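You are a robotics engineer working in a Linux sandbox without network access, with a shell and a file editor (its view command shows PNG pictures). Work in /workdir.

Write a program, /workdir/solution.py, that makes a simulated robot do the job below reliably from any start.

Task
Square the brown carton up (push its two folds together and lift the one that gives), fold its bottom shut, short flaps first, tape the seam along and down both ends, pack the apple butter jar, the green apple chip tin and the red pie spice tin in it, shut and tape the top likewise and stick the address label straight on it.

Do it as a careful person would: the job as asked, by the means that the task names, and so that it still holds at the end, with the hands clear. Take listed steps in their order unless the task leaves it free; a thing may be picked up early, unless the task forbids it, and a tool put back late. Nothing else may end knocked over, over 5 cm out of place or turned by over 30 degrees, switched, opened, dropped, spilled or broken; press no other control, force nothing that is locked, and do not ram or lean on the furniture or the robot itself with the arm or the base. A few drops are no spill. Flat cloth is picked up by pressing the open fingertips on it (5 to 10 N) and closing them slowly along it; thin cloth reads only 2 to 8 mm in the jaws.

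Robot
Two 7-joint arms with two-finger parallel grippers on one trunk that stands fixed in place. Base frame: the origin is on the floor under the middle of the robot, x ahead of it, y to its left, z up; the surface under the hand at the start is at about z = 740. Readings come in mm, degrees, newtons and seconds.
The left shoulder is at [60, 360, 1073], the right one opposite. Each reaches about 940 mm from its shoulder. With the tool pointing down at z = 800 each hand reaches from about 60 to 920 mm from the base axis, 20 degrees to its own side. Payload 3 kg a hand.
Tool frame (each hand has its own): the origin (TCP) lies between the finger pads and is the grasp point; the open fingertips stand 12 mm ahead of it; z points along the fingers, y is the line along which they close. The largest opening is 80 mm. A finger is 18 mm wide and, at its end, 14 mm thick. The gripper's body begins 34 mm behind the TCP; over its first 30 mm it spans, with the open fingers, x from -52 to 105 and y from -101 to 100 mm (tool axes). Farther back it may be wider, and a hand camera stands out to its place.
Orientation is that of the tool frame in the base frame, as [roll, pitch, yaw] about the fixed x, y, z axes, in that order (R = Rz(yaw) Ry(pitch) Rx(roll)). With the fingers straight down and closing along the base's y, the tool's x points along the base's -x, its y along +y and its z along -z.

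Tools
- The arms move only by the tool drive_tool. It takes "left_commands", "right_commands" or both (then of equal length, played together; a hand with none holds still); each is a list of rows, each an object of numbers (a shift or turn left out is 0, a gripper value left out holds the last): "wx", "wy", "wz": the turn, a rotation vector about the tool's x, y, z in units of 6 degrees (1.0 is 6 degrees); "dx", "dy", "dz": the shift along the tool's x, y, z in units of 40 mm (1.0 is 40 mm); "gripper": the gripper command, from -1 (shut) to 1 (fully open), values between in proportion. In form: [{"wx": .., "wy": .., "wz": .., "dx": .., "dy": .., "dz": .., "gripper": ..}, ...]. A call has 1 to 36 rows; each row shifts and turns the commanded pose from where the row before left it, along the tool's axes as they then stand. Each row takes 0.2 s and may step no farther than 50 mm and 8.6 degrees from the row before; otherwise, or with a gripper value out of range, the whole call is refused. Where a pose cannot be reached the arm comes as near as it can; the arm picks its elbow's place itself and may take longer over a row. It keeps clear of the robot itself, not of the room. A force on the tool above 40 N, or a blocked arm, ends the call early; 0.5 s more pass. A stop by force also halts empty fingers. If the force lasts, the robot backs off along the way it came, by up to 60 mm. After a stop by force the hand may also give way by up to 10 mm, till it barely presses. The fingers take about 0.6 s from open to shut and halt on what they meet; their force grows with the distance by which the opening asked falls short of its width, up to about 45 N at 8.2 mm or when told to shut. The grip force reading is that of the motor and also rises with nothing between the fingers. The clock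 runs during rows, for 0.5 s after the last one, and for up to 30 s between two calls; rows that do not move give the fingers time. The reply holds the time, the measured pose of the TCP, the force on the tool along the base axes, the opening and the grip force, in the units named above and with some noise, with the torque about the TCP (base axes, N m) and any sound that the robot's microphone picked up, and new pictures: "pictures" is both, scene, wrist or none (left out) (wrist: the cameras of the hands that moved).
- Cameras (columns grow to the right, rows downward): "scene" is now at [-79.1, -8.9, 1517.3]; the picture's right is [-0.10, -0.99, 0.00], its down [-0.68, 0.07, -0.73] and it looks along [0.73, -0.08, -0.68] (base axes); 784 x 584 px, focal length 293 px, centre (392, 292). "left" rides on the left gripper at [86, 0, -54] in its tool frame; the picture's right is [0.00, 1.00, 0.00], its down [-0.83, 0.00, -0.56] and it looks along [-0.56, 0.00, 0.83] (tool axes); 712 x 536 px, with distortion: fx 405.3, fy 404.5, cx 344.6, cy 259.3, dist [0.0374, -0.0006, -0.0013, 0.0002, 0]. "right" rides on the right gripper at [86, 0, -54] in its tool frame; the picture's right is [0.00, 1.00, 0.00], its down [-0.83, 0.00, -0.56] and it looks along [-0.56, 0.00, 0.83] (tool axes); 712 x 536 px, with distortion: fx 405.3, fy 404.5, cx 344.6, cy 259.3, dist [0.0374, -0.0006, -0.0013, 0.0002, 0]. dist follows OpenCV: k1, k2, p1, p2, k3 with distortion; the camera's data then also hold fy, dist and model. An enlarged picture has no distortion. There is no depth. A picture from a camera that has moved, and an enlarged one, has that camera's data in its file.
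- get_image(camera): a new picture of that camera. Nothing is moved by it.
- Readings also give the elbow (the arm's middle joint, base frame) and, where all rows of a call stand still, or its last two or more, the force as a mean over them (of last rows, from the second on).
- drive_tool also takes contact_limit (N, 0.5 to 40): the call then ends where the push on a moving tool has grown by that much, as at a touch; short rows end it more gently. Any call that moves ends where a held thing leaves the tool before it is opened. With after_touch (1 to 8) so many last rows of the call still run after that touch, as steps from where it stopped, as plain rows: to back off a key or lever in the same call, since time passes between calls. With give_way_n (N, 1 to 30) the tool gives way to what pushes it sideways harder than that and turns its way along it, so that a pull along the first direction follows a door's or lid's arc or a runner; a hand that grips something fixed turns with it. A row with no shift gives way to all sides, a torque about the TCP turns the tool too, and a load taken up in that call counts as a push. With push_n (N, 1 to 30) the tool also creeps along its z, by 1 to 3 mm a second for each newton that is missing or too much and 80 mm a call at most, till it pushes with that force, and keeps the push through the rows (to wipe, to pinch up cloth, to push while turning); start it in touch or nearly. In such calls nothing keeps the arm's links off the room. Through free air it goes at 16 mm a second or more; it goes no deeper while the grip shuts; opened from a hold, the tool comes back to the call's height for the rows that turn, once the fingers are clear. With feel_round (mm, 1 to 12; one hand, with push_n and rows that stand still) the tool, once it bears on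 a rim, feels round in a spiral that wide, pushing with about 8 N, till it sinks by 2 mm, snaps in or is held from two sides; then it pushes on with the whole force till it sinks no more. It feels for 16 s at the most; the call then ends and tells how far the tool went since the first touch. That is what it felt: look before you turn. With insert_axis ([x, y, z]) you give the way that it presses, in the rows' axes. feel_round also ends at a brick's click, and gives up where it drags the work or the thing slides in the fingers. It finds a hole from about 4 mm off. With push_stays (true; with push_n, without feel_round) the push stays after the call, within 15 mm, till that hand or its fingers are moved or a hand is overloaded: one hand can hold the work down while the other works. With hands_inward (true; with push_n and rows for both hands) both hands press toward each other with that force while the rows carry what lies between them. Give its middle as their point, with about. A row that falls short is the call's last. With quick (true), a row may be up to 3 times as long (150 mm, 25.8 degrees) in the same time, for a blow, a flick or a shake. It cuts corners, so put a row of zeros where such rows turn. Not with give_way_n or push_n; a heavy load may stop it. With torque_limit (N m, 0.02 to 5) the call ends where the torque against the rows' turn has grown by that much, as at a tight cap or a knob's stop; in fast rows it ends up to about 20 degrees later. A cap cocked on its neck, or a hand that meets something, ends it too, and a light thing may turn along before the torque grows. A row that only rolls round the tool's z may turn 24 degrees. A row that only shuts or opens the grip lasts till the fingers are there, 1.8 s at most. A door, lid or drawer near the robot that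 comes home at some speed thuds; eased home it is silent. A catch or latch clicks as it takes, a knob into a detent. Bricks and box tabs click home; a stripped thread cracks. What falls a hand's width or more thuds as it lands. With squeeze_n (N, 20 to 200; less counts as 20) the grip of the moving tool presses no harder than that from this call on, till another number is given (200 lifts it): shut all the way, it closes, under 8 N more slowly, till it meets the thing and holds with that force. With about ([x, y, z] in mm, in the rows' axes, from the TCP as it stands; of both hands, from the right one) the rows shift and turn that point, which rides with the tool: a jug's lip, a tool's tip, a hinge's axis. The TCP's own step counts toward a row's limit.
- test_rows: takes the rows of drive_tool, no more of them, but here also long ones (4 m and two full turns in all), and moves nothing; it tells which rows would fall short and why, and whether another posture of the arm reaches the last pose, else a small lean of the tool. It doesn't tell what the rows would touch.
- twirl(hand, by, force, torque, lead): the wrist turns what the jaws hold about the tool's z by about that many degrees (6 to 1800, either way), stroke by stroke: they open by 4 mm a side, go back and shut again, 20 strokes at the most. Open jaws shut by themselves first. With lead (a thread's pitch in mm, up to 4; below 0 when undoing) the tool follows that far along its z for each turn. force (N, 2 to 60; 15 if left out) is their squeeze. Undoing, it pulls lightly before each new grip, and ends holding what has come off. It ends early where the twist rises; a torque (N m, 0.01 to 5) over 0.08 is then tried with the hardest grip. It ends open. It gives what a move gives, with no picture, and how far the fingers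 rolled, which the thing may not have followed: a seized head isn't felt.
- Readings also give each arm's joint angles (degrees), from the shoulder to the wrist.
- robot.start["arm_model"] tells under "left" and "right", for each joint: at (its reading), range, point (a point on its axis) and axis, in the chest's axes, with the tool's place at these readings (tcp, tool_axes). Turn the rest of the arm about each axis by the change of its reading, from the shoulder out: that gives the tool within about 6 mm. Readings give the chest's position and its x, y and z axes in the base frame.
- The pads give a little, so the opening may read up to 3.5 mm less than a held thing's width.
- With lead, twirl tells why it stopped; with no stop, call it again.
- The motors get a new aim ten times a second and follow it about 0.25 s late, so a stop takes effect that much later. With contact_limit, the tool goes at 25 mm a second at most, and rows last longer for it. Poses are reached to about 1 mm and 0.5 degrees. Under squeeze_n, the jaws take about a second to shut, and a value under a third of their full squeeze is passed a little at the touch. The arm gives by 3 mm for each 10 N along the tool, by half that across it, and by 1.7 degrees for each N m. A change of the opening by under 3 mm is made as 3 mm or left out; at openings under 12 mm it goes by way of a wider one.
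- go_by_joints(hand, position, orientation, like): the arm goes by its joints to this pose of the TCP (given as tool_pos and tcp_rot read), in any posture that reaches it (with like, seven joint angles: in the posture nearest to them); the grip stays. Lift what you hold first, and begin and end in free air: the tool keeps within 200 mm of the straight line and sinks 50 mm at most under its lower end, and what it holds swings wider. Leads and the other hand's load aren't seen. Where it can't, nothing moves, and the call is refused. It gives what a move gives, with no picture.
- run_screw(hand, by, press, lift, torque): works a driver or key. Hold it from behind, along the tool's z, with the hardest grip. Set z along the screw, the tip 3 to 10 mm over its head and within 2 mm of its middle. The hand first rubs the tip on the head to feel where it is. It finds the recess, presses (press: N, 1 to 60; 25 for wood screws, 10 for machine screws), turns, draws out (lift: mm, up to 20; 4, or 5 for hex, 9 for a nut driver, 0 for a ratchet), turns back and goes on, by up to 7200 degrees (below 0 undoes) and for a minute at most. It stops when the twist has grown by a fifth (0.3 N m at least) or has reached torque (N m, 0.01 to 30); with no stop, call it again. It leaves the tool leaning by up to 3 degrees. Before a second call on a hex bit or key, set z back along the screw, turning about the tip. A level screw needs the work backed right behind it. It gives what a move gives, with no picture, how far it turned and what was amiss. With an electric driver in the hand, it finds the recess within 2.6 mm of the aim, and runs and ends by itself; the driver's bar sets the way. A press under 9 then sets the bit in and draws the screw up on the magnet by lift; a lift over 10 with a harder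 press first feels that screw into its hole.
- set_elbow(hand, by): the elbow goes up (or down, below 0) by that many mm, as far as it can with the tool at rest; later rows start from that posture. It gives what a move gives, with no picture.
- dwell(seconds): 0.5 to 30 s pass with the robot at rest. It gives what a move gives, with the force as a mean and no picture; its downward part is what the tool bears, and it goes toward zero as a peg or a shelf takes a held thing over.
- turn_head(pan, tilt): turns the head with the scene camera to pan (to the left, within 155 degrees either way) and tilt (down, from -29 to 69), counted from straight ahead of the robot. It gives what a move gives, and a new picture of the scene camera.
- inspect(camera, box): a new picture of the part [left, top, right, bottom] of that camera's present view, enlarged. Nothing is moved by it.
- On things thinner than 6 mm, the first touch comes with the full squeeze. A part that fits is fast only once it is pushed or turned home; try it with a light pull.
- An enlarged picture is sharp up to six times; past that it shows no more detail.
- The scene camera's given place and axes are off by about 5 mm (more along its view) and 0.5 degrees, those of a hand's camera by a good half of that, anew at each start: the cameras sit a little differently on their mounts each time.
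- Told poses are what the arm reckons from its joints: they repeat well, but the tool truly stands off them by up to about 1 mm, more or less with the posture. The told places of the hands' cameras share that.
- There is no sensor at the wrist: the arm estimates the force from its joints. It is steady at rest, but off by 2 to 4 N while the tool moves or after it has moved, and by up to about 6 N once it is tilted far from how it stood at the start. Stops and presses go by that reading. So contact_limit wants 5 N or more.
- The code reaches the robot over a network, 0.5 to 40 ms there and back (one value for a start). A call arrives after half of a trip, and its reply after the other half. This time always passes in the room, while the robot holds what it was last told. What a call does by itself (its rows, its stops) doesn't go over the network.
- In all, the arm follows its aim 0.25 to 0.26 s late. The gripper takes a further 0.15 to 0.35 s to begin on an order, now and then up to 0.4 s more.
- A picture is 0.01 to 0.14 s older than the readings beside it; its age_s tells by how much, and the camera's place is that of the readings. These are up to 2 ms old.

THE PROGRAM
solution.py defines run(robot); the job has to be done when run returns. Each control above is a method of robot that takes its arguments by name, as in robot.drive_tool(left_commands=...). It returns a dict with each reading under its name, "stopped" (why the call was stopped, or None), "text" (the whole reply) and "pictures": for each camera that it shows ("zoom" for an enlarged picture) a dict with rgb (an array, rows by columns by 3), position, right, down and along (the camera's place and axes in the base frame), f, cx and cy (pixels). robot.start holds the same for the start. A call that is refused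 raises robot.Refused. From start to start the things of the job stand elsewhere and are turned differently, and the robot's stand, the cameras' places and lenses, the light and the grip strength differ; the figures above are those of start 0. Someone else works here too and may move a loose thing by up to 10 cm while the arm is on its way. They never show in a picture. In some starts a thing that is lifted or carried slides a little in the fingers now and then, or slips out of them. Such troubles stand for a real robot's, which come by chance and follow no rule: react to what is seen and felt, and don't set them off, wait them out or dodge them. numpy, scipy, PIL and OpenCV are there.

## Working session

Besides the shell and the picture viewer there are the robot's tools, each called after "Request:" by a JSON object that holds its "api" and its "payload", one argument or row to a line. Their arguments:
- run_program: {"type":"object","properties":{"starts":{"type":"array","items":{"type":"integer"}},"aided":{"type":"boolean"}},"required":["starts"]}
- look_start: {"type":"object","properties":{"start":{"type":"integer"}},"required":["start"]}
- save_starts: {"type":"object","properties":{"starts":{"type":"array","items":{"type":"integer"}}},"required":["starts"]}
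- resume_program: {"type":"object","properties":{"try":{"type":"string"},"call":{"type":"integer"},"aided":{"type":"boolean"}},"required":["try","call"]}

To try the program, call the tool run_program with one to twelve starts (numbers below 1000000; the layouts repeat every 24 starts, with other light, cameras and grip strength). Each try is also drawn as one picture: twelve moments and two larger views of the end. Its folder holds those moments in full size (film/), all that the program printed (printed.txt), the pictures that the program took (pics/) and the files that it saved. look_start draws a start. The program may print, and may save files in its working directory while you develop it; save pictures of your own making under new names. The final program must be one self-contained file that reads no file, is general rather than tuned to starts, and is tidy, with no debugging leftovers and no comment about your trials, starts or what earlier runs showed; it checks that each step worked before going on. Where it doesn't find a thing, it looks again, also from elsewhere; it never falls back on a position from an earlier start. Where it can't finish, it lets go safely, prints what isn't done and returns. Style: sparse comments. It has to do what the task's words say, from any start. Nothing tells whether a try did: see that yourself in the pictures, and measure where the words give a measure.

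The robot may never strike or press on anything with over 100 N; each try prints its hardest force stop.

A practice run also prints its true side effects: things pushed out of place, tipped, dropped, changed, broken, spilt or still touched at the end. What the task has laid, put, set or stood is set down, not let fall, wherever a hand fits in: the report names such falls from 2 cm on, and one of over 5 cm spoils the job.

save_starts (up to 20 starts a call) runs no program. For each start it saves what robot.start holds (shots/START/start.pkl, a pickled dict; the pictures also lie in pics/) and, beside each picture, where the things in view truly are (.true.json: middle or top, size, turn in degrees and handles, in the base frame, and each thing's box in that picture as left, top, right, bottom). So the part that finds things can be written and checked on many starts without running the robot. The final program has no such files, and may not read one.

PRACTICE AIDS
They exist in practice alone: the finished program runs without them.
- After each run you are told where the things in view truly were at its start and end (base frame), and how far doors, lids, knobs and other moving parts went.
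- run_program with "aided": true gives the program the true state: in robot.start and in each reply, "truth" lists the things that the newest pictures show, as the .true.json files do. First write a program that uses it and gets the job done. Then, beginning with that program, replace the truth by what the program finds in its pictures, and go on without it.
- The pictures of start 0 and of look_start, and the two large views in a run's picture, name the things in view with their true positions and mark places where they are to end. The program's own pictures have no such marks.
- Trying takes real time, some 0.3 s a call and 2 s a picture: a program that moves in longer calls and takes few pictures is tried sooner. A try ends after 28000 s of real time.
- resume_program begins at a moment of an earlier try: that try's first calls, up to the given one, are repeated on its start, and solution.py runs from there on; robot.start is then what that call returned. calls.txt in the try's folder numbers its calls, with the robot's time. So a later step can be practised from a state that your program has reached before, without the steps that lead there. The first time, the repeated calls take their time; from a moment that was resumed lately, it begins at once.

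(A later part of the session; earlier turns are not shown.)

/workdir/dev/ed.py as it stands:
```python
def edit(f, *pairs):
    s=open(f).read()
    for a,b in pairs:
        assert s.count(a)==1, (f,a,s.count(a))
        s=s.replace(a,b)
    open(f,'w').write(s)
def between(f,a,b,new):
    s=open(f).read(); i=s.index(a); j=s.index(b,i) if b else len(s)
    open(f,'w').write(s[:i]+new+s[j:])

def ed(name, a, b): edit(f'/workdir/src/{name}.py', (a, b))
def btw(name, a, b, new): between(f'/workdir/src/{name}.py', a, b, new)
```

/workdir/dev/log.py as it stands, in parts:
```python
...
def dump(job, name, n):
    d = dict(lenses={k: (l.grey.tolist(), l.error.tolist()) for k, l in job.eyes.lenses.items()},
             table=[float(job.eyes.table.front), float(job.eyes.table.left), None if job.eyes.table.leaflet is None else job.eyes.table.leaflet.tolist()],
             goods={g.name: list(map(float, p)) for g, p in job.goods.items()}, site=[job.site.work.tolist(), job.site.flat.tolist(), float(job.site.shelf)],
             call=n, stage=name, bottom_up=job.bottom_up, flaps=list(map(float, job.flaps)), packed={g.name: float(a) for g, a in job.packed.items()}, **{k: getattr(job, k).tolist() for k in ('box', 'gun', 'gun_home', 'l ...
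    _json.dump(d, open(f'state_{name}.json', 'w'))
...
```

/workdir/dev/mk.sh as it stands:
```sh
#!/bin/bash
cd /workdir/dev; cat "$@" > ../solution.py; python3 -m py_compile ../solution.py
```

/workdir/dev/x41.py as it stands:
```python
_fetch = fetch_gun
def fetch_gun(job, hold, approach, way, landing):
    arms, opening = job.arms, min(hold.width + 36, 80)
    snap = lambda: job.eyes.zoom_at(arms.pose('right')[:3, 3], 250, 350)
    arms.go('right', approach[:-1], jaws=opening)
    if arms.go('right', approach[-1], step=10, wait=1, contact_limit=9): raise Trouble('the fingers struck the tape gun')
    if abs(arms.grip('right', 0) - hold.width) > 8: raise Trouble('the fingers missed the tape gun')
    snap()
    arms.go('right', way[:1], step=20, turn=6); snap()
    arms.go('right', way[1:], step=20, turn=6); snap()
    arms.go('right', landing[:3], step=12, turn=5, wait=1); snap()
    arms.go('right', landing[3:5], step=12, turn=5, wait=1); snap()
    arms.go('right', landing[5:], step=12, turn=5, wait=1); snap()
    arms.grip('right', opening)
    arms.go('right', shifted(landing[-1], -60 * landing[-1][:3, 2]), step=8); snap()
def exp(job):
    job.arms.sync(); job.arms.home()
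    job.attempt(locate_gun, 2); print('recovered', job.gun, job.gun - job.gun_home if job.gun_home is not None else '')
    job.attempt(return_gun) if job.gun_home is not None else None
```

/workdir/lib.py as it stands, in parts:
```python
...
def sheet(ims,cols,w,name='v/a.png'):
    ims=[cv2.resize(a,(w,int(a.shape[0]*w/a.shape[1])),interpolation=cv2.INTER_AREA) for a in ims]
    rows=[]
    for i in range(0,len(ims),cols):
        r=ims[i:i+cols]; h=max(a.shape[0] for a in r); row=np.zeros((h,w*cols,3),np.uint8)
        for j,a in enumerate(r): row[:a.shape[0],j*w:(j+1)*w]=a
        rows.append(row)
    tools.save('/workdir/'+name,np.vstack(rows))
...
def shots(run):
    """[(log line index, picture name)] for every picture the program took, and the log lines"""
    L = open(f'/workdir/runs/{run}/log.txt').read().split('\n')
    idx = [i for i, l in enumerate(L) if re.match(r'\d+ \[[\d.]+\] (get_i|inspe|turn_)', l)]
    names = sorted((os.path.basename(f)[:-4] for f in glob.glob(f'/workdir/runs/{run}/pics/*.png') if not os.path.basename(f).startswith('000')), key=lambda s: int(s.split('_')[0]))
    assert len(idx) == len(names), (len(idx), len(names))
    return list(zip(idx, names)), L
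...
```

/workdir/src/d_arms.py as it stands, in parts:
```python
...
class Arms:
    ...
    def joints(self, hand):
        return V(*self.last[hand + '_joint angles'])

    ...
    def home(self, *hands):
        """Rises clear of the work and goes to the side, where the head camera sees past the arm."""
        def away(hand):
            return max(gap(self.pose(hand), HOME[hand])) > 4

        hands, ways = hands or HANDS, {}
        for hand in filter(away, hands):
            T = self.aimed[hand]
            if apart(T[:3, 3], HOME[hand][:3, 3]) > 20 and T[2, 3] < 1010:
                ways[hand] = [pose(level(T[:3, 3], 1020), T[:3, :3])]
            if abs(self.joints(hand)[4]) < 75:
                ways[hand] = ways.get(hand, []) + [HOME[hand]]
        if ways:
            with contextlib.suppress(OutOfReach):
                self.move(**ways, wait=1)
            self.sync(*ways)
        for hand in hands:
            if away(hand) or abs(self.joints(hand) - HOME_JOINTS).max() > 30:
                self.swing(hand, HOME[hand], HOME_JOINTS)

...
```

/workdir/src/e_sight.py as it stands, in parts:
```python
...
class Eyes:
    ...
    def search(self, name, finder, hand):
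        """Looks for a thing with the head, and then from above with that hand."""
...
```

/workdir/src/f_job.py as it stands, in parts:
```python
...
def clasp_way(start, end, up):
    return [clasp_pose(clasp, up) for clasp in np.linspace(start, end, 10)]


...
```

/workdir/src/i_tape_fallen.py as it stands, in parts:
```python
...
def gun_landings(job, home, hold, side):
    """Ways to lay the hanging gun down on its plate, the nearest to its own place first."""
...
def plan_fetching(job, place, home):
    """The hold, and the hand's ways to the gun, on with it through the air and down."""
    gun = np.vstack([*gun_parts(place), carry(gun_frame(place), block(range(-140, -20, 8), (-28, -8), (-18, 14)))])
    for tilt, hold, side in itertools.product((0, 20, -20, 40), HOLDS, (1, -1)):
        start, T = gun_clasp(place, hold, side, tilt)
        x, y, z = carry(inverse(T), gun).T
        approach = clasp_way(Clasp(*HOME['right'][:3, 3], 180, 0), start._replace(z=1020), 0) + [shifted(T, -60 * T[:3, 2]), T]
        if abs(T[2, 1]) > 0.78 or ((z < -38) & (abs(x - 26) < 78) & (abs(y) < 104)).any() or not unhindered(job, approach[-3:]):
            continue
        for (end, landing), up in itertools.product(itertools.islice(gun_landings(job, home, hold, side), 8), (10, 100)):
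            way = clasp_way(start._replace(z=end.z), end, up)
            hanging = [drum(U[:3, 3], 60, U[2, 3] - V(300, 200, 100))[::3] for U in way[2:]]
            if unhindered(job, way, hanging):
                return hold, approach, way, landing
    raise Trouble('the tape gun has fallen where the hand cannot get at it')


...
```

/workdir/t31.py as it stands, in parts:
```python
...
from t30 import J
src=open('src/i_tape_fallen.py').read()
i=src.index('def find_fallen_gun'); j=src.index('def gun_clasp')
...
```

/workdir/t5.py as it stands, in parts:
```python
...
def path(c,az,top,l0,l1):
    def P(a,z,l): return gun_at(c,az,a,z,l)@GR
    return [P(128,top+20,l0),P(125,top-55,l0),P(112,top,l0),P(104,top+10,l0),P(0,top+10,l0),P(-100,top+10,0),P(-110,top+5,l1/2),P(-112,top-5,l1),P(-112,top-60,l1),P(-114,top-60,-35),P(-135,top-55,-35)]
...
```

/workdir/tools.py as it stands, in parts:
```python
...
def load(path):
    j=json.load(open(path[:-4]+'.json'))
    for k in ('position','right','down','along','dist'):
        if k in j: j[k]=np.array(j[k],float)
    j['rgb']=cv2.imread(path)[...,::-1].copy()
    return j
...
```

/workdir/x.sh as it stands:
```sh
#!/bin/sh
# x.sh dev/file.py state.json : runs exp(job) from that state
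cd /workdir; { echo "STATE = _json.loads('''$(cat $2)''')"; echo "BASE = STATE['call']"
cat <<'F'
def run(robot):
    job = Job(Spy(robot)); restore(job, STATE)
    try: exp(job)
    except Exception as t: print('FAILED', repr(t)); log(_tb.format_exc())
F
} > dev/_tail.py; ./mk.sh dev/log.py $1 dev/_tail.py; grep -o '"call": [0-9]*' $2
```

```bash
cd /workdir && cat > t32.py <<'E'
import sys
from lib import *
run=sys.argv[1]; pat=sys.argv[2] if len(sys.argv)>2 else 'zoom'; lo=int(sys.argv[3]) if len(sys.argv)>3 else 0; n=int(sys.argv[4]) if len(sys.argv)>4 else 12
fs=sorted([f for f in glob.glob(f'runs/{run}/pics/*.png') if re.search(pat,os.path.basename(f))],key=lambda f:int(os.path.basename(f).split('_')[0]))[lo:][:n]
ims=[]
for f in fs:
    im=cv2.imread(f)[...,::-1].copy(); cv2.putText(im,os.path.basename(f)[:-4],(5,30),0,1,(255,255,0),2); ims.append(im)
sheet(ims,4,450)
E
grep -v "margin\|fit7" runs/104_start123/log.txt | cut -c1-200 | head -50; python3 t32.py 104_start123 zoom 4 8
```

```text
102 [0.0] get_i restore:2190  [603.0, -61.0, 861.0] 1.0 90
103 [0.0] inspe search:818>zoom_across:780  [603.0, -61.0, 861.0] 1.0 90
104 [0.0] inspe search:818>zoom_across:780  [603.0, -61.0, 861.0] 1.0 90
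105 [249.8] drive search:822>look_over:783 |r p594.8,-499.9,1065.1 F0.0,-0.2,0.2 o80.0 g0 q8,1,-23,118,1,61,-15 
106 [249.8] get_i search:822>look_over:784  [603.0, -61.0, 861.0] 1.0 90
107 [252.3] drive search:822>look_over:783 |r p594.0,-249.8,1065.9 F-0.4,-0.6,1.4 o80.0 g0 q20,-0,-8,119,0,61,12 
108 [252.3] get_i search:822>look_over:784 front T=1.2 left wall=86.9 right wall=86.9 [603.0, -61.0, 861.0] 1.0 90
109 [254.7] drive search:822>look_over:783 |r p593.7,-0.1,1067.6 F0.0,-0.5,0.1 o80.0 g0 q31,17,3,97,-1,66,34 
110 [254.7] get_i search:822>look_over:784 front T=1.2 left wall=86.9 right wall=86.9 [603.0, -61.0, 861.0] 1.0 90
111 [257.9] drive locate_box:879>home:729 |r p449.7,-450.7,1049.6 F0.2,-0.2,0.6 o80.0 g0 q10,-26,-22,147,-11,58,-4 
112 [257.9] inspe _logged_box:2193>locate_box:881  [603.0, -61.0, 861.0] 1.0 90
      box standing [606.   10.1   0.8] [ 1.   0.2 -1.1  0.5 86.6]
      locate_standing [ 2.  0. -4.  0.]
113 [257.9] inspe search:818>zoom_across:780  [603.0, -61.0, 861.0] 1.0 90
114 [259.9] drive sight_fallen_gun:1715>look_over:783 |r p451.0,-526.4,1086.4 F-0.2,0.7,-0.1 o80.0 g0 q11,-26,-31,139,-15,64,-26 
115 [259.9] get_i sight_fallen_gun:1715>look_over:784  [603.0, -61.0, 861.0] 1.0 90
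116 [262.4] drive sight_fallen_gun:1715>look_over:783 |r p532.0,-606.6,1086.6 F-0.1,-0.3,-0.4 o80.0 g0 q22,-5,-49,120,-4,63,-100 
117 [262.4] get_i sight_fallen_gun:1715>look_over:784  [603.0, -61.0, 861.0] 1.0 90
118 [265.2] drive sight_fallen_gun:1716>home:729 |r p450.7,-449.4,1050.6 F-0.7,-1.5,0.8 o80.0 g0 q13,-27,-24,147,-13,59,-3 
      sight_fallen_gun [ 675.7 -439.5   47.1    2.   -94.9]
      plan_fetching (20, array([ 538.5, -546.8,  766. ]), array([  0.6,  -0.6, -10. ]), np.float64(1150.0), array([ 600.3, -433.5,  766. ]))
119 [271.1] drive gun_at_hand:1702>fetch_gun:2254 |r p534.6,-542.7,825.7 F0.1,-0.4,1.6 o56.0 g0 q14,22,-31,137,26,21,-86 
120 [274.2] drive gun_at_hand:1702>fetch_gun:2255 |r p538.5,-545.5,765.8 F0.5,0.6,1.6 o56.0 g0 q5,31,-21,133,34,16,-92 
121 [275.5] drive gun_at_hand:1702>fetch_gun:2256 |r p538.3,-545.4,765.7 F0.9,0.8,1.0 o22.0 g29 q5,31,-21,133,34,16,-92 
122 [275.5] inspe fetch_gun:2257><lambda>:2253  [603.0, -61.0, 861.0] 1.0 90
123 [280.1] drive gun_at_hand:1702>fetch_gun:2258 |r p537.6,-547.4,1150.2 F0.0,-0.4,-4.1 o22.0 g29 q21,-11,-39,116,-8,72,-62 
124 [280.1] inspe fetch_gun:2258><lambda>:2253  [603.0, -61.0, 861.0] 1.0 90
125 [286.1] drive gun_at_hand:1702>fetch_gun:2259 |r p910.9,-414.9,1150.8 F-2.6,-0.8,-4.8 o22.0 g29 q-1,47,-9,47,17,58,-201 
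126 [286.1] inspe fetch_gun:2259><lambda>:2253  [603.0, -61.0, 861.0] 1.0 90
127 [291.5] drive gun_at_hand:1702>fetch_gun:2260 |r p754.9,-424.2,1017.6 F-0.4,-0.2,3.0 o22.0 g29 q-8,19,2,110,15,26,-208 
128 [291.5] inspe fetch_gun:2260><lambda>:2253  [603.0, -61.0, 861.0] 1.0 90
129 [295.0] drive gun_at_hand:1702>fetch_gun:2261 |r p640.8,-429.9,910.3 F-0.3,-1.0,0.7 o22.0 g29 q-9,15,2,130,12,21,-208 
130 [295.0] inspe fetch_gun:2261><lambda>:2253 front T=1.2 right wall=86.9 [603.0, -61.0, 861.0] 1.0 90
131 [298.6] drive gun_at_hand:1702>fetch_gun:2262 |r p600.1,-431.5,768.1 F-1.6,0.4,0.2 o22.0 g29 q-13,32,4,127,-6,22,-194 
132 [298.6] inspe fetch_gun:2262><lambda>:2253 front T=1.2 [603.0, -61.0, 861.0] 1.0 90
133 [299.9] drive gun_at_hand:1702>fetch_gun:2263 |r p599.6,-431.6,766.9 F-0.8,0.4,0.9 o56.0 g0 q-13,32,4,126,-6,22,-194 
134 [302.0] drive gun_at_hand:1702>fetch_gun:2264 |r p599.3,-431.8,827.1 F-0.4,0.1,-0.5 o56.0 g0 q-15,23,6,128,-5,29,-194 
135 [302.0] inspe fetch_gun:2264><lambda>:2253 front T=1.2 [603.0, -61.0, 861.0] 1.0 90
136 [306.9] drive search:815>home:729 |r p544.3,-437.6,1032.4 F0.3,-0.2,0.0 o56.0 g0 q-83,99,116,125,-82,116,-209 right hand out of reach, approached as far as the arm can: row 14 (row 14: joint 2, 7 
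137 [312.8] go_by home:733>swing:709 |r p450.4,-449.6,1050.2 F-0.2,-0.6,0.4 o56.0 g0 q-13,-25,-0,147,-0,57,-13 
138 [312.8] inspe search:818>zoom_across:780  [603.0, -61.0, 861.0] 1.0 90
139 [315.4] drive exp:2267>locate_gun:1436 |r p678.0,-419.9,881.8 F0.5,-0.6,0.4 T-0.03,0.02,-0.06 o50.0 g0 q-9,23,3,121,7,23,-23 
140 [315.4] get_i exp:2267>locate_gun:1437 front T=1.2 right wall=86.9 [603.0, -61.0, 861.0] 1.0 90
!! recovered [ 739.3 -390.    10.6] [  9.6 -13.9   0.3]
141 [318.1] drive search:815>home:729 |r p449.5,-450.5,1049.6 F0.2,-0.2,-0.1 o50.0 g0 q-12,-24,-1,147,-0,58,-13 
142 [318.1] inspe search:818>zoom_across:780  [603.0, -61.0, 861.0] 1.0 90
143 [320.8] drive return_gun:1508>locate_gun:1436 |r p679.6,-420.1,882.3 F-0.3,-1.3,0.2 o50.0 g0 q-8,23,3,121,7,23,-23 
144 [320.8] get_i return_gun:1508>locate_gun:1437 front T=1.2 right wall=86.9 [603.0, -61.0, 861.0] 1.0 90
145 [322.1] drive slide_gun:1459>grip_gun:1449 |r p698.4,-416.8,813.8 F-0.7,0.3,0.2 o46.0 g0 q-4,37,-1,106,1,37,-17 
146 [324.1] drive slide_gun:1459>grip_gun:1450 |r p697.9,-417.0,781.9 F-0.7,0.3,0.7 o46.0 g0 q-4,40,-1,105,1,34,-17 
```

View /workdir/v/a.png

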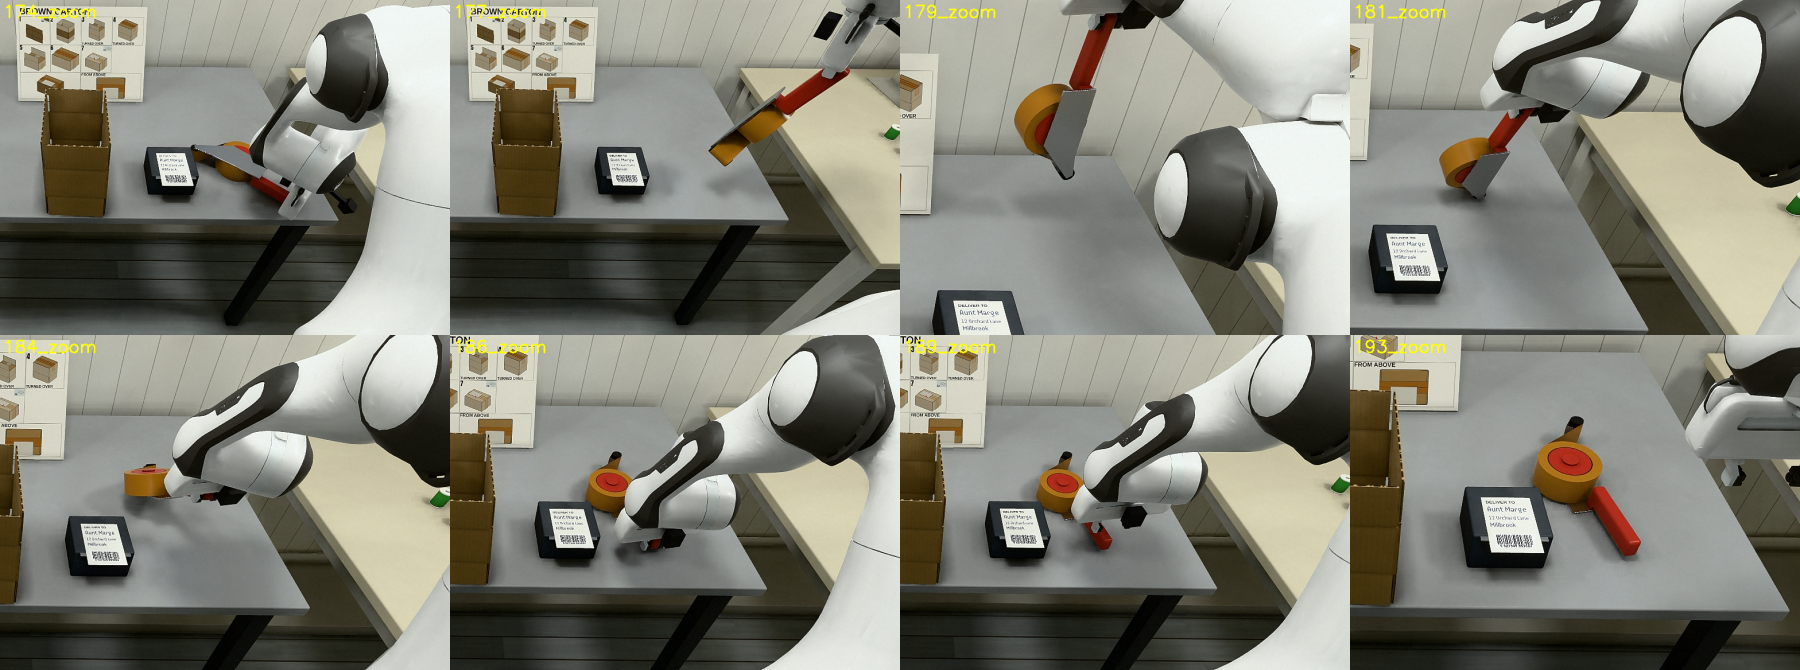

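```bash
cd /workdir/dev && python3 - <<'E'
from ed import *
ed('d_arms','''            if abs(self.joints(hand)[4]) < 75:''','''            if abs(self.joints(hand)[4]) < 75 and self.joints(hand)[6] > -165:''')
ed('i_tape_fallen','''        for (end, landing), up in itertools.product(itertools.islice(gun_landings(job, home, hold, side), 8), (10, 100)):
            way = clasp_way(start._replace(z=end.z), end, up)
''','''        landings = itertools.islice(gun_landings(job, home, hold, side), 8)
        for (end, landing), up, swing in itertools.product(landings, (10, 100), (2, 1)):
            way = clasp_way(start._replace(z=end.z, tilt=(1 - swing) * end.tilt), end, up)
''')
E
cd /workdir; python3 t30.py; python3 - <<'E'
import json
d=json.load(open('/workdir/runs/102_start120/state_stand.json')); d['gun_home']=d['gun']; json.dump(d,open('/workdir/dev/s_120.json','w'))
E
./x.sh dev/x41.py dev/s_120.json; grep -n "drop_gun" runs/102_start120/log.txt | cut -c1-120 | tail -3
```

```text
103_start192 [ 725.6 -230.1  149.1    2.3  -88.8] 1.2 s home [ 733.  -524.9   -6.9] label [ 626.4 -369.6   19. ]
    the tape gun has fallen where the hand cannot get at it 0.5 s
103_start199 [ 737.6 -361.2   38.4    5.1  -91. ] 1.7 s home [ 789.6 -339.    -0.9] label [ 580.8 -166.1    3.7]
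   hold 20 pick [ 586.1 -446.3  761. ] [ 2.8  2.  -9.4] [7.3 5.9 3.4] z 1150.0 land [ 903.5 -397.5 1050. ] [ 594.4 -355.3  766. ] [-10.    0.1   0. ] 0.3 s
102_start123 [ 670.4 -436.5   45.8    3.8  -92.8] 2.3 s home [ 729.8 -376.1   10.4] label [ 600.5 -240.    -0.1]
   hold 20 pick [ 530.9 -540.5  761. ] [  0.3  -0.3 -10. ] [7.  7.1 0. ] z 1060.0 land [ 908.8 -351.  1050. ] [ 622.6 -475.2  766. ] [-8.6 -5.1  0. ] 0.1 s
102_start120 [ 746.4 -178.1  172.3   20.4    0.3] 1.8 s home [ 733.  -524.9   -6.9] label [ 626.4 -369.6   19. ]
   hold 53 pick [ 670.6 -166.5  887.6] [ -0.  -0. -10.] [ 9.9 -1.3  0. ] z 1150.0 land [ 478.2 -433.2 1050. ] [ 729.6 -617.1  848.1] [-10.    0.8  -0. ] 1.2 s
101_start186 [ 696.2 -239.3  166.1   15.7  -46.7] 1.2 s home [ 812.8 -395.1   -0.4] label [ 568.4 -320.8  -10.8]
    the tape gun has fallen where the hand cannot get at it 0.0 s
100_start186 [754.9 -47.1 228.9  -1.8  91.5] 1.2 s home [ 812.8 -395.1   -0.4] label [ 568.4 -320.8  -10.8]
    the tape gun has fallen where the hand cannot get at it 0.0 s
"call": 107
173:118 [242.0] drive drop_gun:2234>take_gun:1483 |r p692.9,-539.5,882.6 F-2.9,-0.2,-5.1 o21.8 g23 q-3,29,-13,113,17,26,
174:119 [248.5] drive drops:2245>drop_gun:2238 |r p659.0,-183.4,1160.4 F1.7,-1.6,-6.2 o21.8 g23 q6,12,-8,107,78,87,61 
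175:120 [250.6] drive drops:2245>drop_gun:2239 |r p659.0,-183.5,1160.2 F1.1,-1.6,0.4 o60.1 g0 q6,12,-8,107,78,87,61 hear
```

```bash
cd /workdir/dev && python3 - <<'E'
from ed import *
ed('i_tape_fallen','''        for (end, landing), up, swing in itertools.product(landings, (10, 100), (2, 1)):
            way = clasp_way(start._replace(z=end.z, tilt=(1 - swing) * end.tilt), end, up)
''','''        for (end, landing), up, swing in itertools.product(landings, (10, 100), (True, False)):
            way = clasp_way(start._replace(z=end.z, tilt=-end.tilt if swing else start.tilt), end, up)
''')
E
cd /workdir; python3 t30.py | head -2; ./x.sh dev/x41.py dev/s_120.json
```

```text
103_start192 [ 725.6 -230.1  149.1    2.3  -88.8] 1.2 s home [ 733.  -524.9   -6.9] label [ 626.4 -369.6   19. ]
   hold 20 pick [ 859.2 -341.9  764.7] [ 2.8 -1.9 -9.4] [ 8.1 -4.8  3.4] z 1060.0 land [ 899.7 -636.5 1050. ] [ 596.8 -561.9  766. ] [ 9.9 -1.2  0. ] 0.3 s
"call": 107
```

Request:
{"api": "resume_program", "payload": {
  "try": "102_start120",
  "call": 120,
  "aided": true
}}

```text
start 120: the program ran to its end; ended at 292 s after 34 calls; force stops 0; side effects: none; picture: runs/105_start120/film.png
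truly, at the start (base frame, mm): brown carton middle [646.0, -33.0, 742.0], turned -85.0 degrees; apple butter jar middle [726.0, 272.0, 773.0], turned 1.0 degrees; brown carton inside top [601.0, -38.0, 813.0], turned -85.0 degrees; green apple chip tin middle [732.0, 158.0, 775.0], turned -71.0 degrees; red pie spice tin middle [810.0, 46.0, 767.0], turned 113.0 degrees; address label middle [626.0, -371.0, 815.0], turned -71.0 degrees; label feeder middle [650.0, -362.0, 777.0], turned -71.0 degrees; brown carton back bottom flap middle [573.0, -181.0, 751.0], turned to 0.0 degrees (shut 90.0, open 0.0); brown carton back wall middle [659.0, -173.0, 751.0], turned to 178.0 degrees (shut 90.0, open 0.0); brown carton back top flap middle [745.0, -164.0, 751.0], turned to 0.0 degrees (shut 90.0, open 0.0); brown carton front bottom flap middle [560.0, -42.0, 742.0], turned to 0.0 degrees (shut 90.0, open 0.0); brown carton left bottom flap middle [561.0, -11.0, 748.0], turned to 0.0 degrees (shut 90.0, open 0.0); brown carton left wall middle [643.0, -3.0, 748.0], turned to 2.0 degrees (shut 90.0, open 0.0); brown carton front top flap middle [731.0, -25.0, 742.0], turned to 0.0 degrees (shut 90.0, open 0.0); brown carton left top flap middle [725.0, 5.0, 748.0], turned to 0.0 degrees (shut 90.0, open 0.0); red tape gun middle [732.0, -526.0, 769.0], turned -7.0 degrees
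truly, at the end (base frame, mm): brown carton middle [602.0, -62.0, 861.0], turned 1.0 degrees; apple butter jar middle [757.0, 376.0, 773.0], turned 4.0 degrees; brown carton inside top [601.0, 10.0, 906.0], turned 1.0 degrees; green apple chip tin middle [556.0, 375.0, 775.0], turned -101.0 degrees; red pie spice tin middle [659.0, 374.0, 767.0], turned 83.0 degrees; address label middle [626.0, -371.0, 815.0], turned -71.0 degrees; label feeder middle [650.0, -362.0, 777.0], turned -71.0 degrees; brown carton back bottom flap middle [607.0, 82.0, 948.0], turned to -0.2 degrees (shut 90.0, open 0.0); brown carton front bottom flap middle [602.0, -62.0, 948.0], turned to 0.0 degrees (shut 90.0, open 0.0); brown carton back wall middle [607.0, 81.0, 861.0], turned to 93.2 degrees (shut 90.0, open 0.0)
truly, parts that move: brown carton back bottom flap turns from 90 (shut) to 0 (open) degrees: 0 at the start, -10.7 to 0 on the way, -0.2 at the end; brown carton back wall turns from 90 (shut) to 0 (open) degrees: 178 at the start, 45 to 178 on the way, 93.2 at the end; brown carton back top flap turns from 90 (shut) to 0 (open) degrees: 0 at the start, 0 to 0 on the way, -0 at the end; brown carton front bottom flap turns from 90 (shut) to 0 (open) degrees: 0 at the start, 0 to 0.1 on the way, 0 at the end; brown carton left bottom flap turns from 90 (shut) to 0 (open) degrees: 0 at the start, 0 to 0 on the way, -0 at the end; brown carton left wall turns from 90 (shut) to 0 (open) degrees: 2 at the start, 2 to 135 on the way, 86.8 at the end; brown carton front top flap turns from 90 (shut) to 0 (open) degrees: 0 at the start, 0 to 2.7 on the way, 1.4 at the end; brown carton left top flap turns from 90 (shut) to 0 (open) degrees: 0 at the start, 0 to 0 on the way,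 -0 at the end
Trying again: the tape gun has fallen where the hand cannot get at it
FAILED Trouble('the tape gun has fallen where the hand cannot get at it')
```

```bash
cd /workdir && grep "sight_fallen_gun \[\|box stand" runs/105_start120/log.txt | cut -c1-200; python3 t32.py 105_start120 'zoom|right' 0 8
```

```text
      box standing [605.2  10.5   0.7] [ 1.3  0.2 -0.9  0.6 86.9]
      sight_fallen_gun [ 747.  -177.9  172.1   20.1    0.5]
      box standing [605.4  10.5   0.7] [ 1.3  0.2 -0.8  0.6 86.9]
      sight_fallen_gun [ 747.  -177.6  172.1   20.1    0.5]
```

View /workdir/v/a.png

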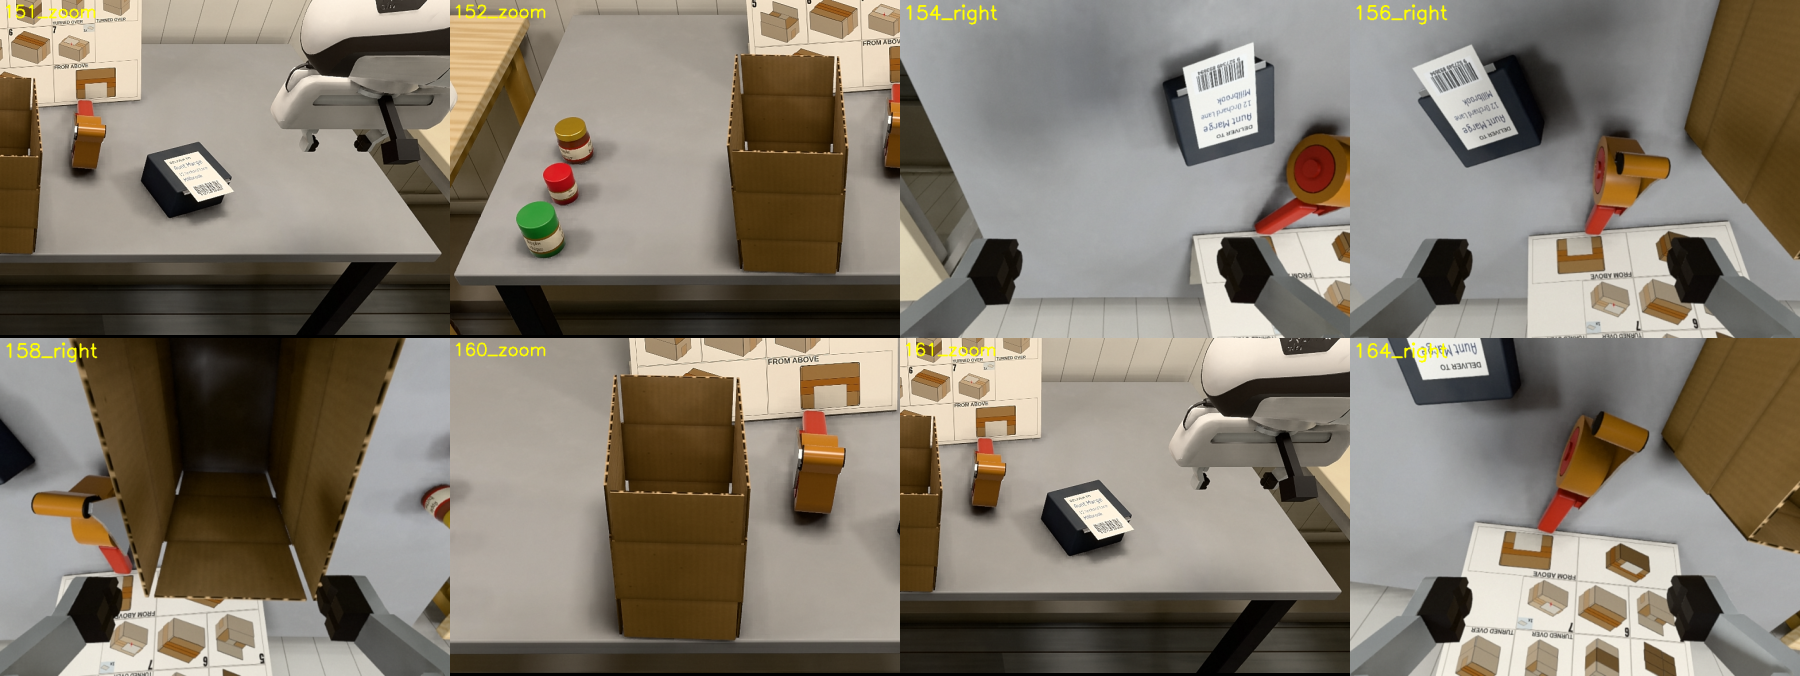

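```bash
cd /workdir && ls && wc -l src/* && cat mk.sh x.sh && cat src/i_tape_fallen.py
```

```text
__pycache__
aik.py
bak
dev
ds.py
go.sh
kin.py
lg.sh
lib.py
margins.py
mk.sh
mkstate.py
mont.py
pics
runs
shots
solution.py
src
start0
t1.py
t10.py
t11.py
t12.py
t13.py
t14.py
t15.py
t16.py
t17.py
t18.py
t19.py
t2.py
t20.py
t21.py
t22.py
t23.py
t24.py
t25.py
t26.py
t27.py
t28.py
t29.py
t3.py
t30.py
t31.py
t32.py
t4.py
t5.py
t6.py
t7.py
t8.py
t9.py
tools.py
v
x.sh
  133 src/a_math.py
  115 src/b_things.py
  301 src/c_eyes.py
  199 src/d_arms.py
   78 src/e_sight.py
  274 src/f_job.py
  197 src/g_square.py
  126 src/h_close.py
  255 src/i_tape.py
  134 src/i_tape_fallen.py
  182 src/j_pack.py
  121 src/k_label.py
   32 src/z_run.py
 2147 total
#!/bin/sh
# mk.sh [extra dev files] : builds solution.py from src/ (plus dev files)
cd /workdir; cat src/[a-z]_*.py "$@" > solution.py
python3 -m py_compile solution.py
#!/bin/sh
# x.sh dev/file.py state.json : runs exp(job) from that state
cd /workdir; { echo "STATE = _json.loads('''$(cat $2)''')"; echo "BASE = STATE['call']"
cat <<'F'
def run(robot):
    job = Job(Spy(robot)); restore(job, STATE)
    try: exp(job)
    except Exception as t: print('FAILED', repr(t)); log(_tb.format_exc())
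F
} > dev/_tail.py; ./mk.sh dev/log.py $1 dev/_tail.py; grep -o '"call": [0-9]*' $2


# ---------------------------------------------------------------- a fallen tape gun

PLATE_DOWN, PLATE_UP, ON_EDGE, TOPPLING = (0, 90), (4, -90), (22, 0), (15, 58)  # rise and lean

# Held at one end, with the jaws closing along axis, the gun hangs; it is laid down by trailing its other end.
Hold = namedtuple('Hold', 'point axis width tail stances')
HOLDS = (Hold(V(-135, -18.4, -2), Y, 20, ROLLER, [PLATE_DOWN]), Hold(ROLLER, Z, 53, V(-150, -18.4, -2), [ON_EDGE, TOPPLING]))


def at_home(place, home):
    return apart(place, home) < 160 and abs(wrap(place[2] - home[2])) < 50


def gun_at_hand(job):
    """Finds the gun. If it has fallen over or far from its place, it is fetched back first."""
    home = job.gun if job.gun_home is None else job.gun_home
    for _ in range(4):
        with contextlib.suppress(Trouble):
            place = job.eyes.search('tape gun', find_gun, 'right')
            if at_home(place, home):
                return place
        fetch_gun(job, *plan_fetching(job, sight_fallen_gun(job), home))
    raise Trouble('the tape gun could not be fetched back')


def sight_fallen_gun(job):
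    def red_in(view, table):
        plan = table_plan(table, TABLE + 40)
        tone = view.tone('red') * (1 - silhouette(view, [np.vstack(job.standing_carton())]))
        middles = [blob.mean(0) for blob in plan.blobs(sample(tone, view.project(plan.points)) > 0.5, 600, 8, 60)]
        return next((p for p in middles if all(apart(p, good) > 70 for good in job.goods.values())), None)

    locate_standing(job, job.flaps, SPRUNG, SHUT)
    x, y = job.eyes.search('tape gun', red_in, 'right')
    views = [job.eyes.look_over('right', (min(x, 790), y), 400, 200, azimuth) for azimuth in (195, 255)]
    job.arms.home()
    place = find_fallen_gun(views, job.eyes.table, np.vstack(job.standing_carton()))
    if place is None:
        raise Trouble('it is not clear how the tape gun lies')
    return place


def find_fallen_gun(views, table, box):
    """Tries every way in which it can rest about the red bars that may be its handle."""
    def shape(place):
        return [*gun_parts(place), box]

    def match(place, view):
        inside = view.tone('warm')[silhouette(view, shape(place)[:-2]) > silhouette(view, shape(place)[-2:])]
        return fit(shape, place, [view], 'warm', (3,), doubt=1, slack=2, veils=2)[1] * inside.sum() / (inside.size + 1)

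    plan, places = table_plan(table, TABLE + 30), []
    bars = [rectangle(blob) for view in views for blob in plan.blobs(plan.tone(view, 'red') > 0.5, 1000, 8)[:3]]
    stances = (PLATE_DOWN, PLATE_UP, ON_EDGE, (18, 35), (18, -35), (-10, 0))
    for (middle, azimuth, length, width), turn, stance in itertools.product(bars, (0, 180), stances):
        if length > 1.5 * width:
            hub = middle - carry(gun_frame(V(0, 0, azimuth + turn, *stance)), HANDLE).mean(0)[:2]
            start = V(*hub, azimuth + turn, *stance)
            places.append(fit(shape, start, views, 'warm', (35, 20, 12, 6, 3, 2), doubt=V(30, 30, 30, 3, 3), veils=2)[0])
    rated = [(np.mean([match(place, view) for view in views]), place) for place in places]
    share, place = max(rated, key=lambda r: r[0], default=(0, None))
    return place if share > 0.45 else None


def gun_clasp(place, hold, side, tilt):
    """The clasp, whose fingers tilt toward the gun's other end, and its pose when it leans with the gun."""
    frame = gun_frame(place)
    point, tail = carry(frame, [hold.point, hold.tail])
    jaws = side * frame[:3, :3] @ hold.axis
    azimuth = (azimuth_of(jaws) + 35) % 360 + 55
    clasp = Clasp(*point[:2], max(point[2], TABLE + 21), azimuth, tilt * np.sign(heading(azimuth) @ (tail - point)))
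    return clasp, turned(clasp_pose(clasp), V(*clasp[:3]), heading(azimuth), -math.degrees(math.asin(jaws[2])))


def unhindered(job, poses, held=()):
    """Whether the right hand reaches these poses while it and what it holds keep clear of all things."""
    points = np.vstack([*(carry(T, HAND_POINTS) for T in poses), *held])
    if points[:, 2].min() < TABLE - 2 or room(None, job.goods, points) < 8 or leeway('right', *poses) < 5:
        return False
    things, leaflet = [job.standing_carton(), feeder(job.label) + label_sheet(job.label)], job.eyes.table.leaflet
    if leaflet is not None:
        things += [[level(p, TABLE + z) + (z - 40) / 3 * X for p in leaflet] for z in (40, 100, 180, 270)]
    return all(clear_of(thing, points) > 8 for thing in things)


def gun_landings(job, home, hold, side):
    """Ways to lay the hanging gun down on its plate, the nearest to its own place first."""
    table, home = job.eyes.table, room_for_gun(job, home)
    spots = [p for p in home + block(range(-120, 61, 30), range(-120, 121, 30), (-40, -20, 0, 20, 40))
             if at_home(p, home) and p[0] > table.front + 60 and p[1] > table.left - 1240]
    for spot in sorted(spots, key=lambda p: apart(p, home) + abs(p[2] - home[2])):
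        hub = carry(gun_frame(spot), HUB) + (len(hold.stances) - 1) * 45 * heading(spot[2] + 90)
        places = [V(*hub[:2], spot[2], *stance) for stance in hold.stances]
        end, tail = gun_clasp(places[0], hold, side, 0)[0], carry(gun_frame(places[0]), hold.tail)
        trail, rise = level(tail - end[:3], 0) * 1.12, (TABLE + 310 - end.z) * Z
        start = Clasp(*end[:3] + trail + rise, end.azimuth, 30 * np.sign(heading(end.azimuth) @ trail))
        way = [clasp_pose((*end[:3] + (1 - cos(a)) * trail + sin(a) * rise, end.azimuth, start.tilt * sin(a))) for a in range(90, -1, -15)]
        way += [gun_clasp(place, hold, side, 0)[1] for place in places[1:]]
        swept = [part for place in (*places, spot) for part in gun_parts(place)]
        if unhindered(job, way, swept) and unhindered(job, [gun_frame(spot) @ GUN_GRIP]):
            yield start, way


def plan_fetching(job, place, home):
    """The hold, and the hand's ways to the gun, on with it through the air and down."""
    gun = np.vstack([*gun_parts(place), carry(gun_frame(place), block(range(-140, -20, 8), (-28, -8), (-18, 14)))])
    for tilt, hold, side in itertools.product((0, 20, -20, 40), HOLDS, (1, -1)):
        start, T = gun_clasp(place, hold, side, tilt)
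        x, y, z = carry(inverse(T), gun).T
        approach = clasp_way(Clasp(*HOME['right'][:3, 3], 180, 0), start._replace(z=1020), 0) + [shifted(T, -60 * T[:3, 2]), T]
        if abs(T[2, 1]) > 0.78 or ((z < -38) & (abs(x - 26) < 78) & (abs(y) < 104)).any() or not unhindered(job, approach[-3:]):
            continue
        landings = itertools.islice(gun_landings(job, home, hold, side), 8)
        for (end, landing), up, swing in itertools.product(landings, (10, 100), (True, False)):
            way = clasp_way(start._replace(z=end.z, tilt=-end.tilt if swing else start.tilt), end, up)
            hanging = [drum(U[:3, 3], 60, U[2, 3] - V(300, 200, 100))[::3] for U in way[2:]]
            if unhindered(job, way, hanging):
                return hold, approach, way, landing
    raise Trouble('the tape gun has fallen where the hand cannot get at it')


def fetch_gun(job, hold, approach, way, landing):
    arms, opening = job.arms, min(hold.width + 36, 80)
    arms.go('right', approach[:-1], jaws=opening)
    if arms.go('right', approach[-1], step=10, wait=1, contact_limit=9):
        raise Trouble('the fingers struck the tape gun')
    if abs(arms.grip('right', 0) - hold.width) > 8:
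        raise Trouble('the fingers missed the tape gun')
    arms.go('right', way, step=20, turn=6)
    arms.go('right', landing, step=12, turn=5, wait=1)
    arms.grip('right', opening)
    arms.go('right', shifted(landing[-1], -60 * landing[-1][:3, 2]), step=8)
```

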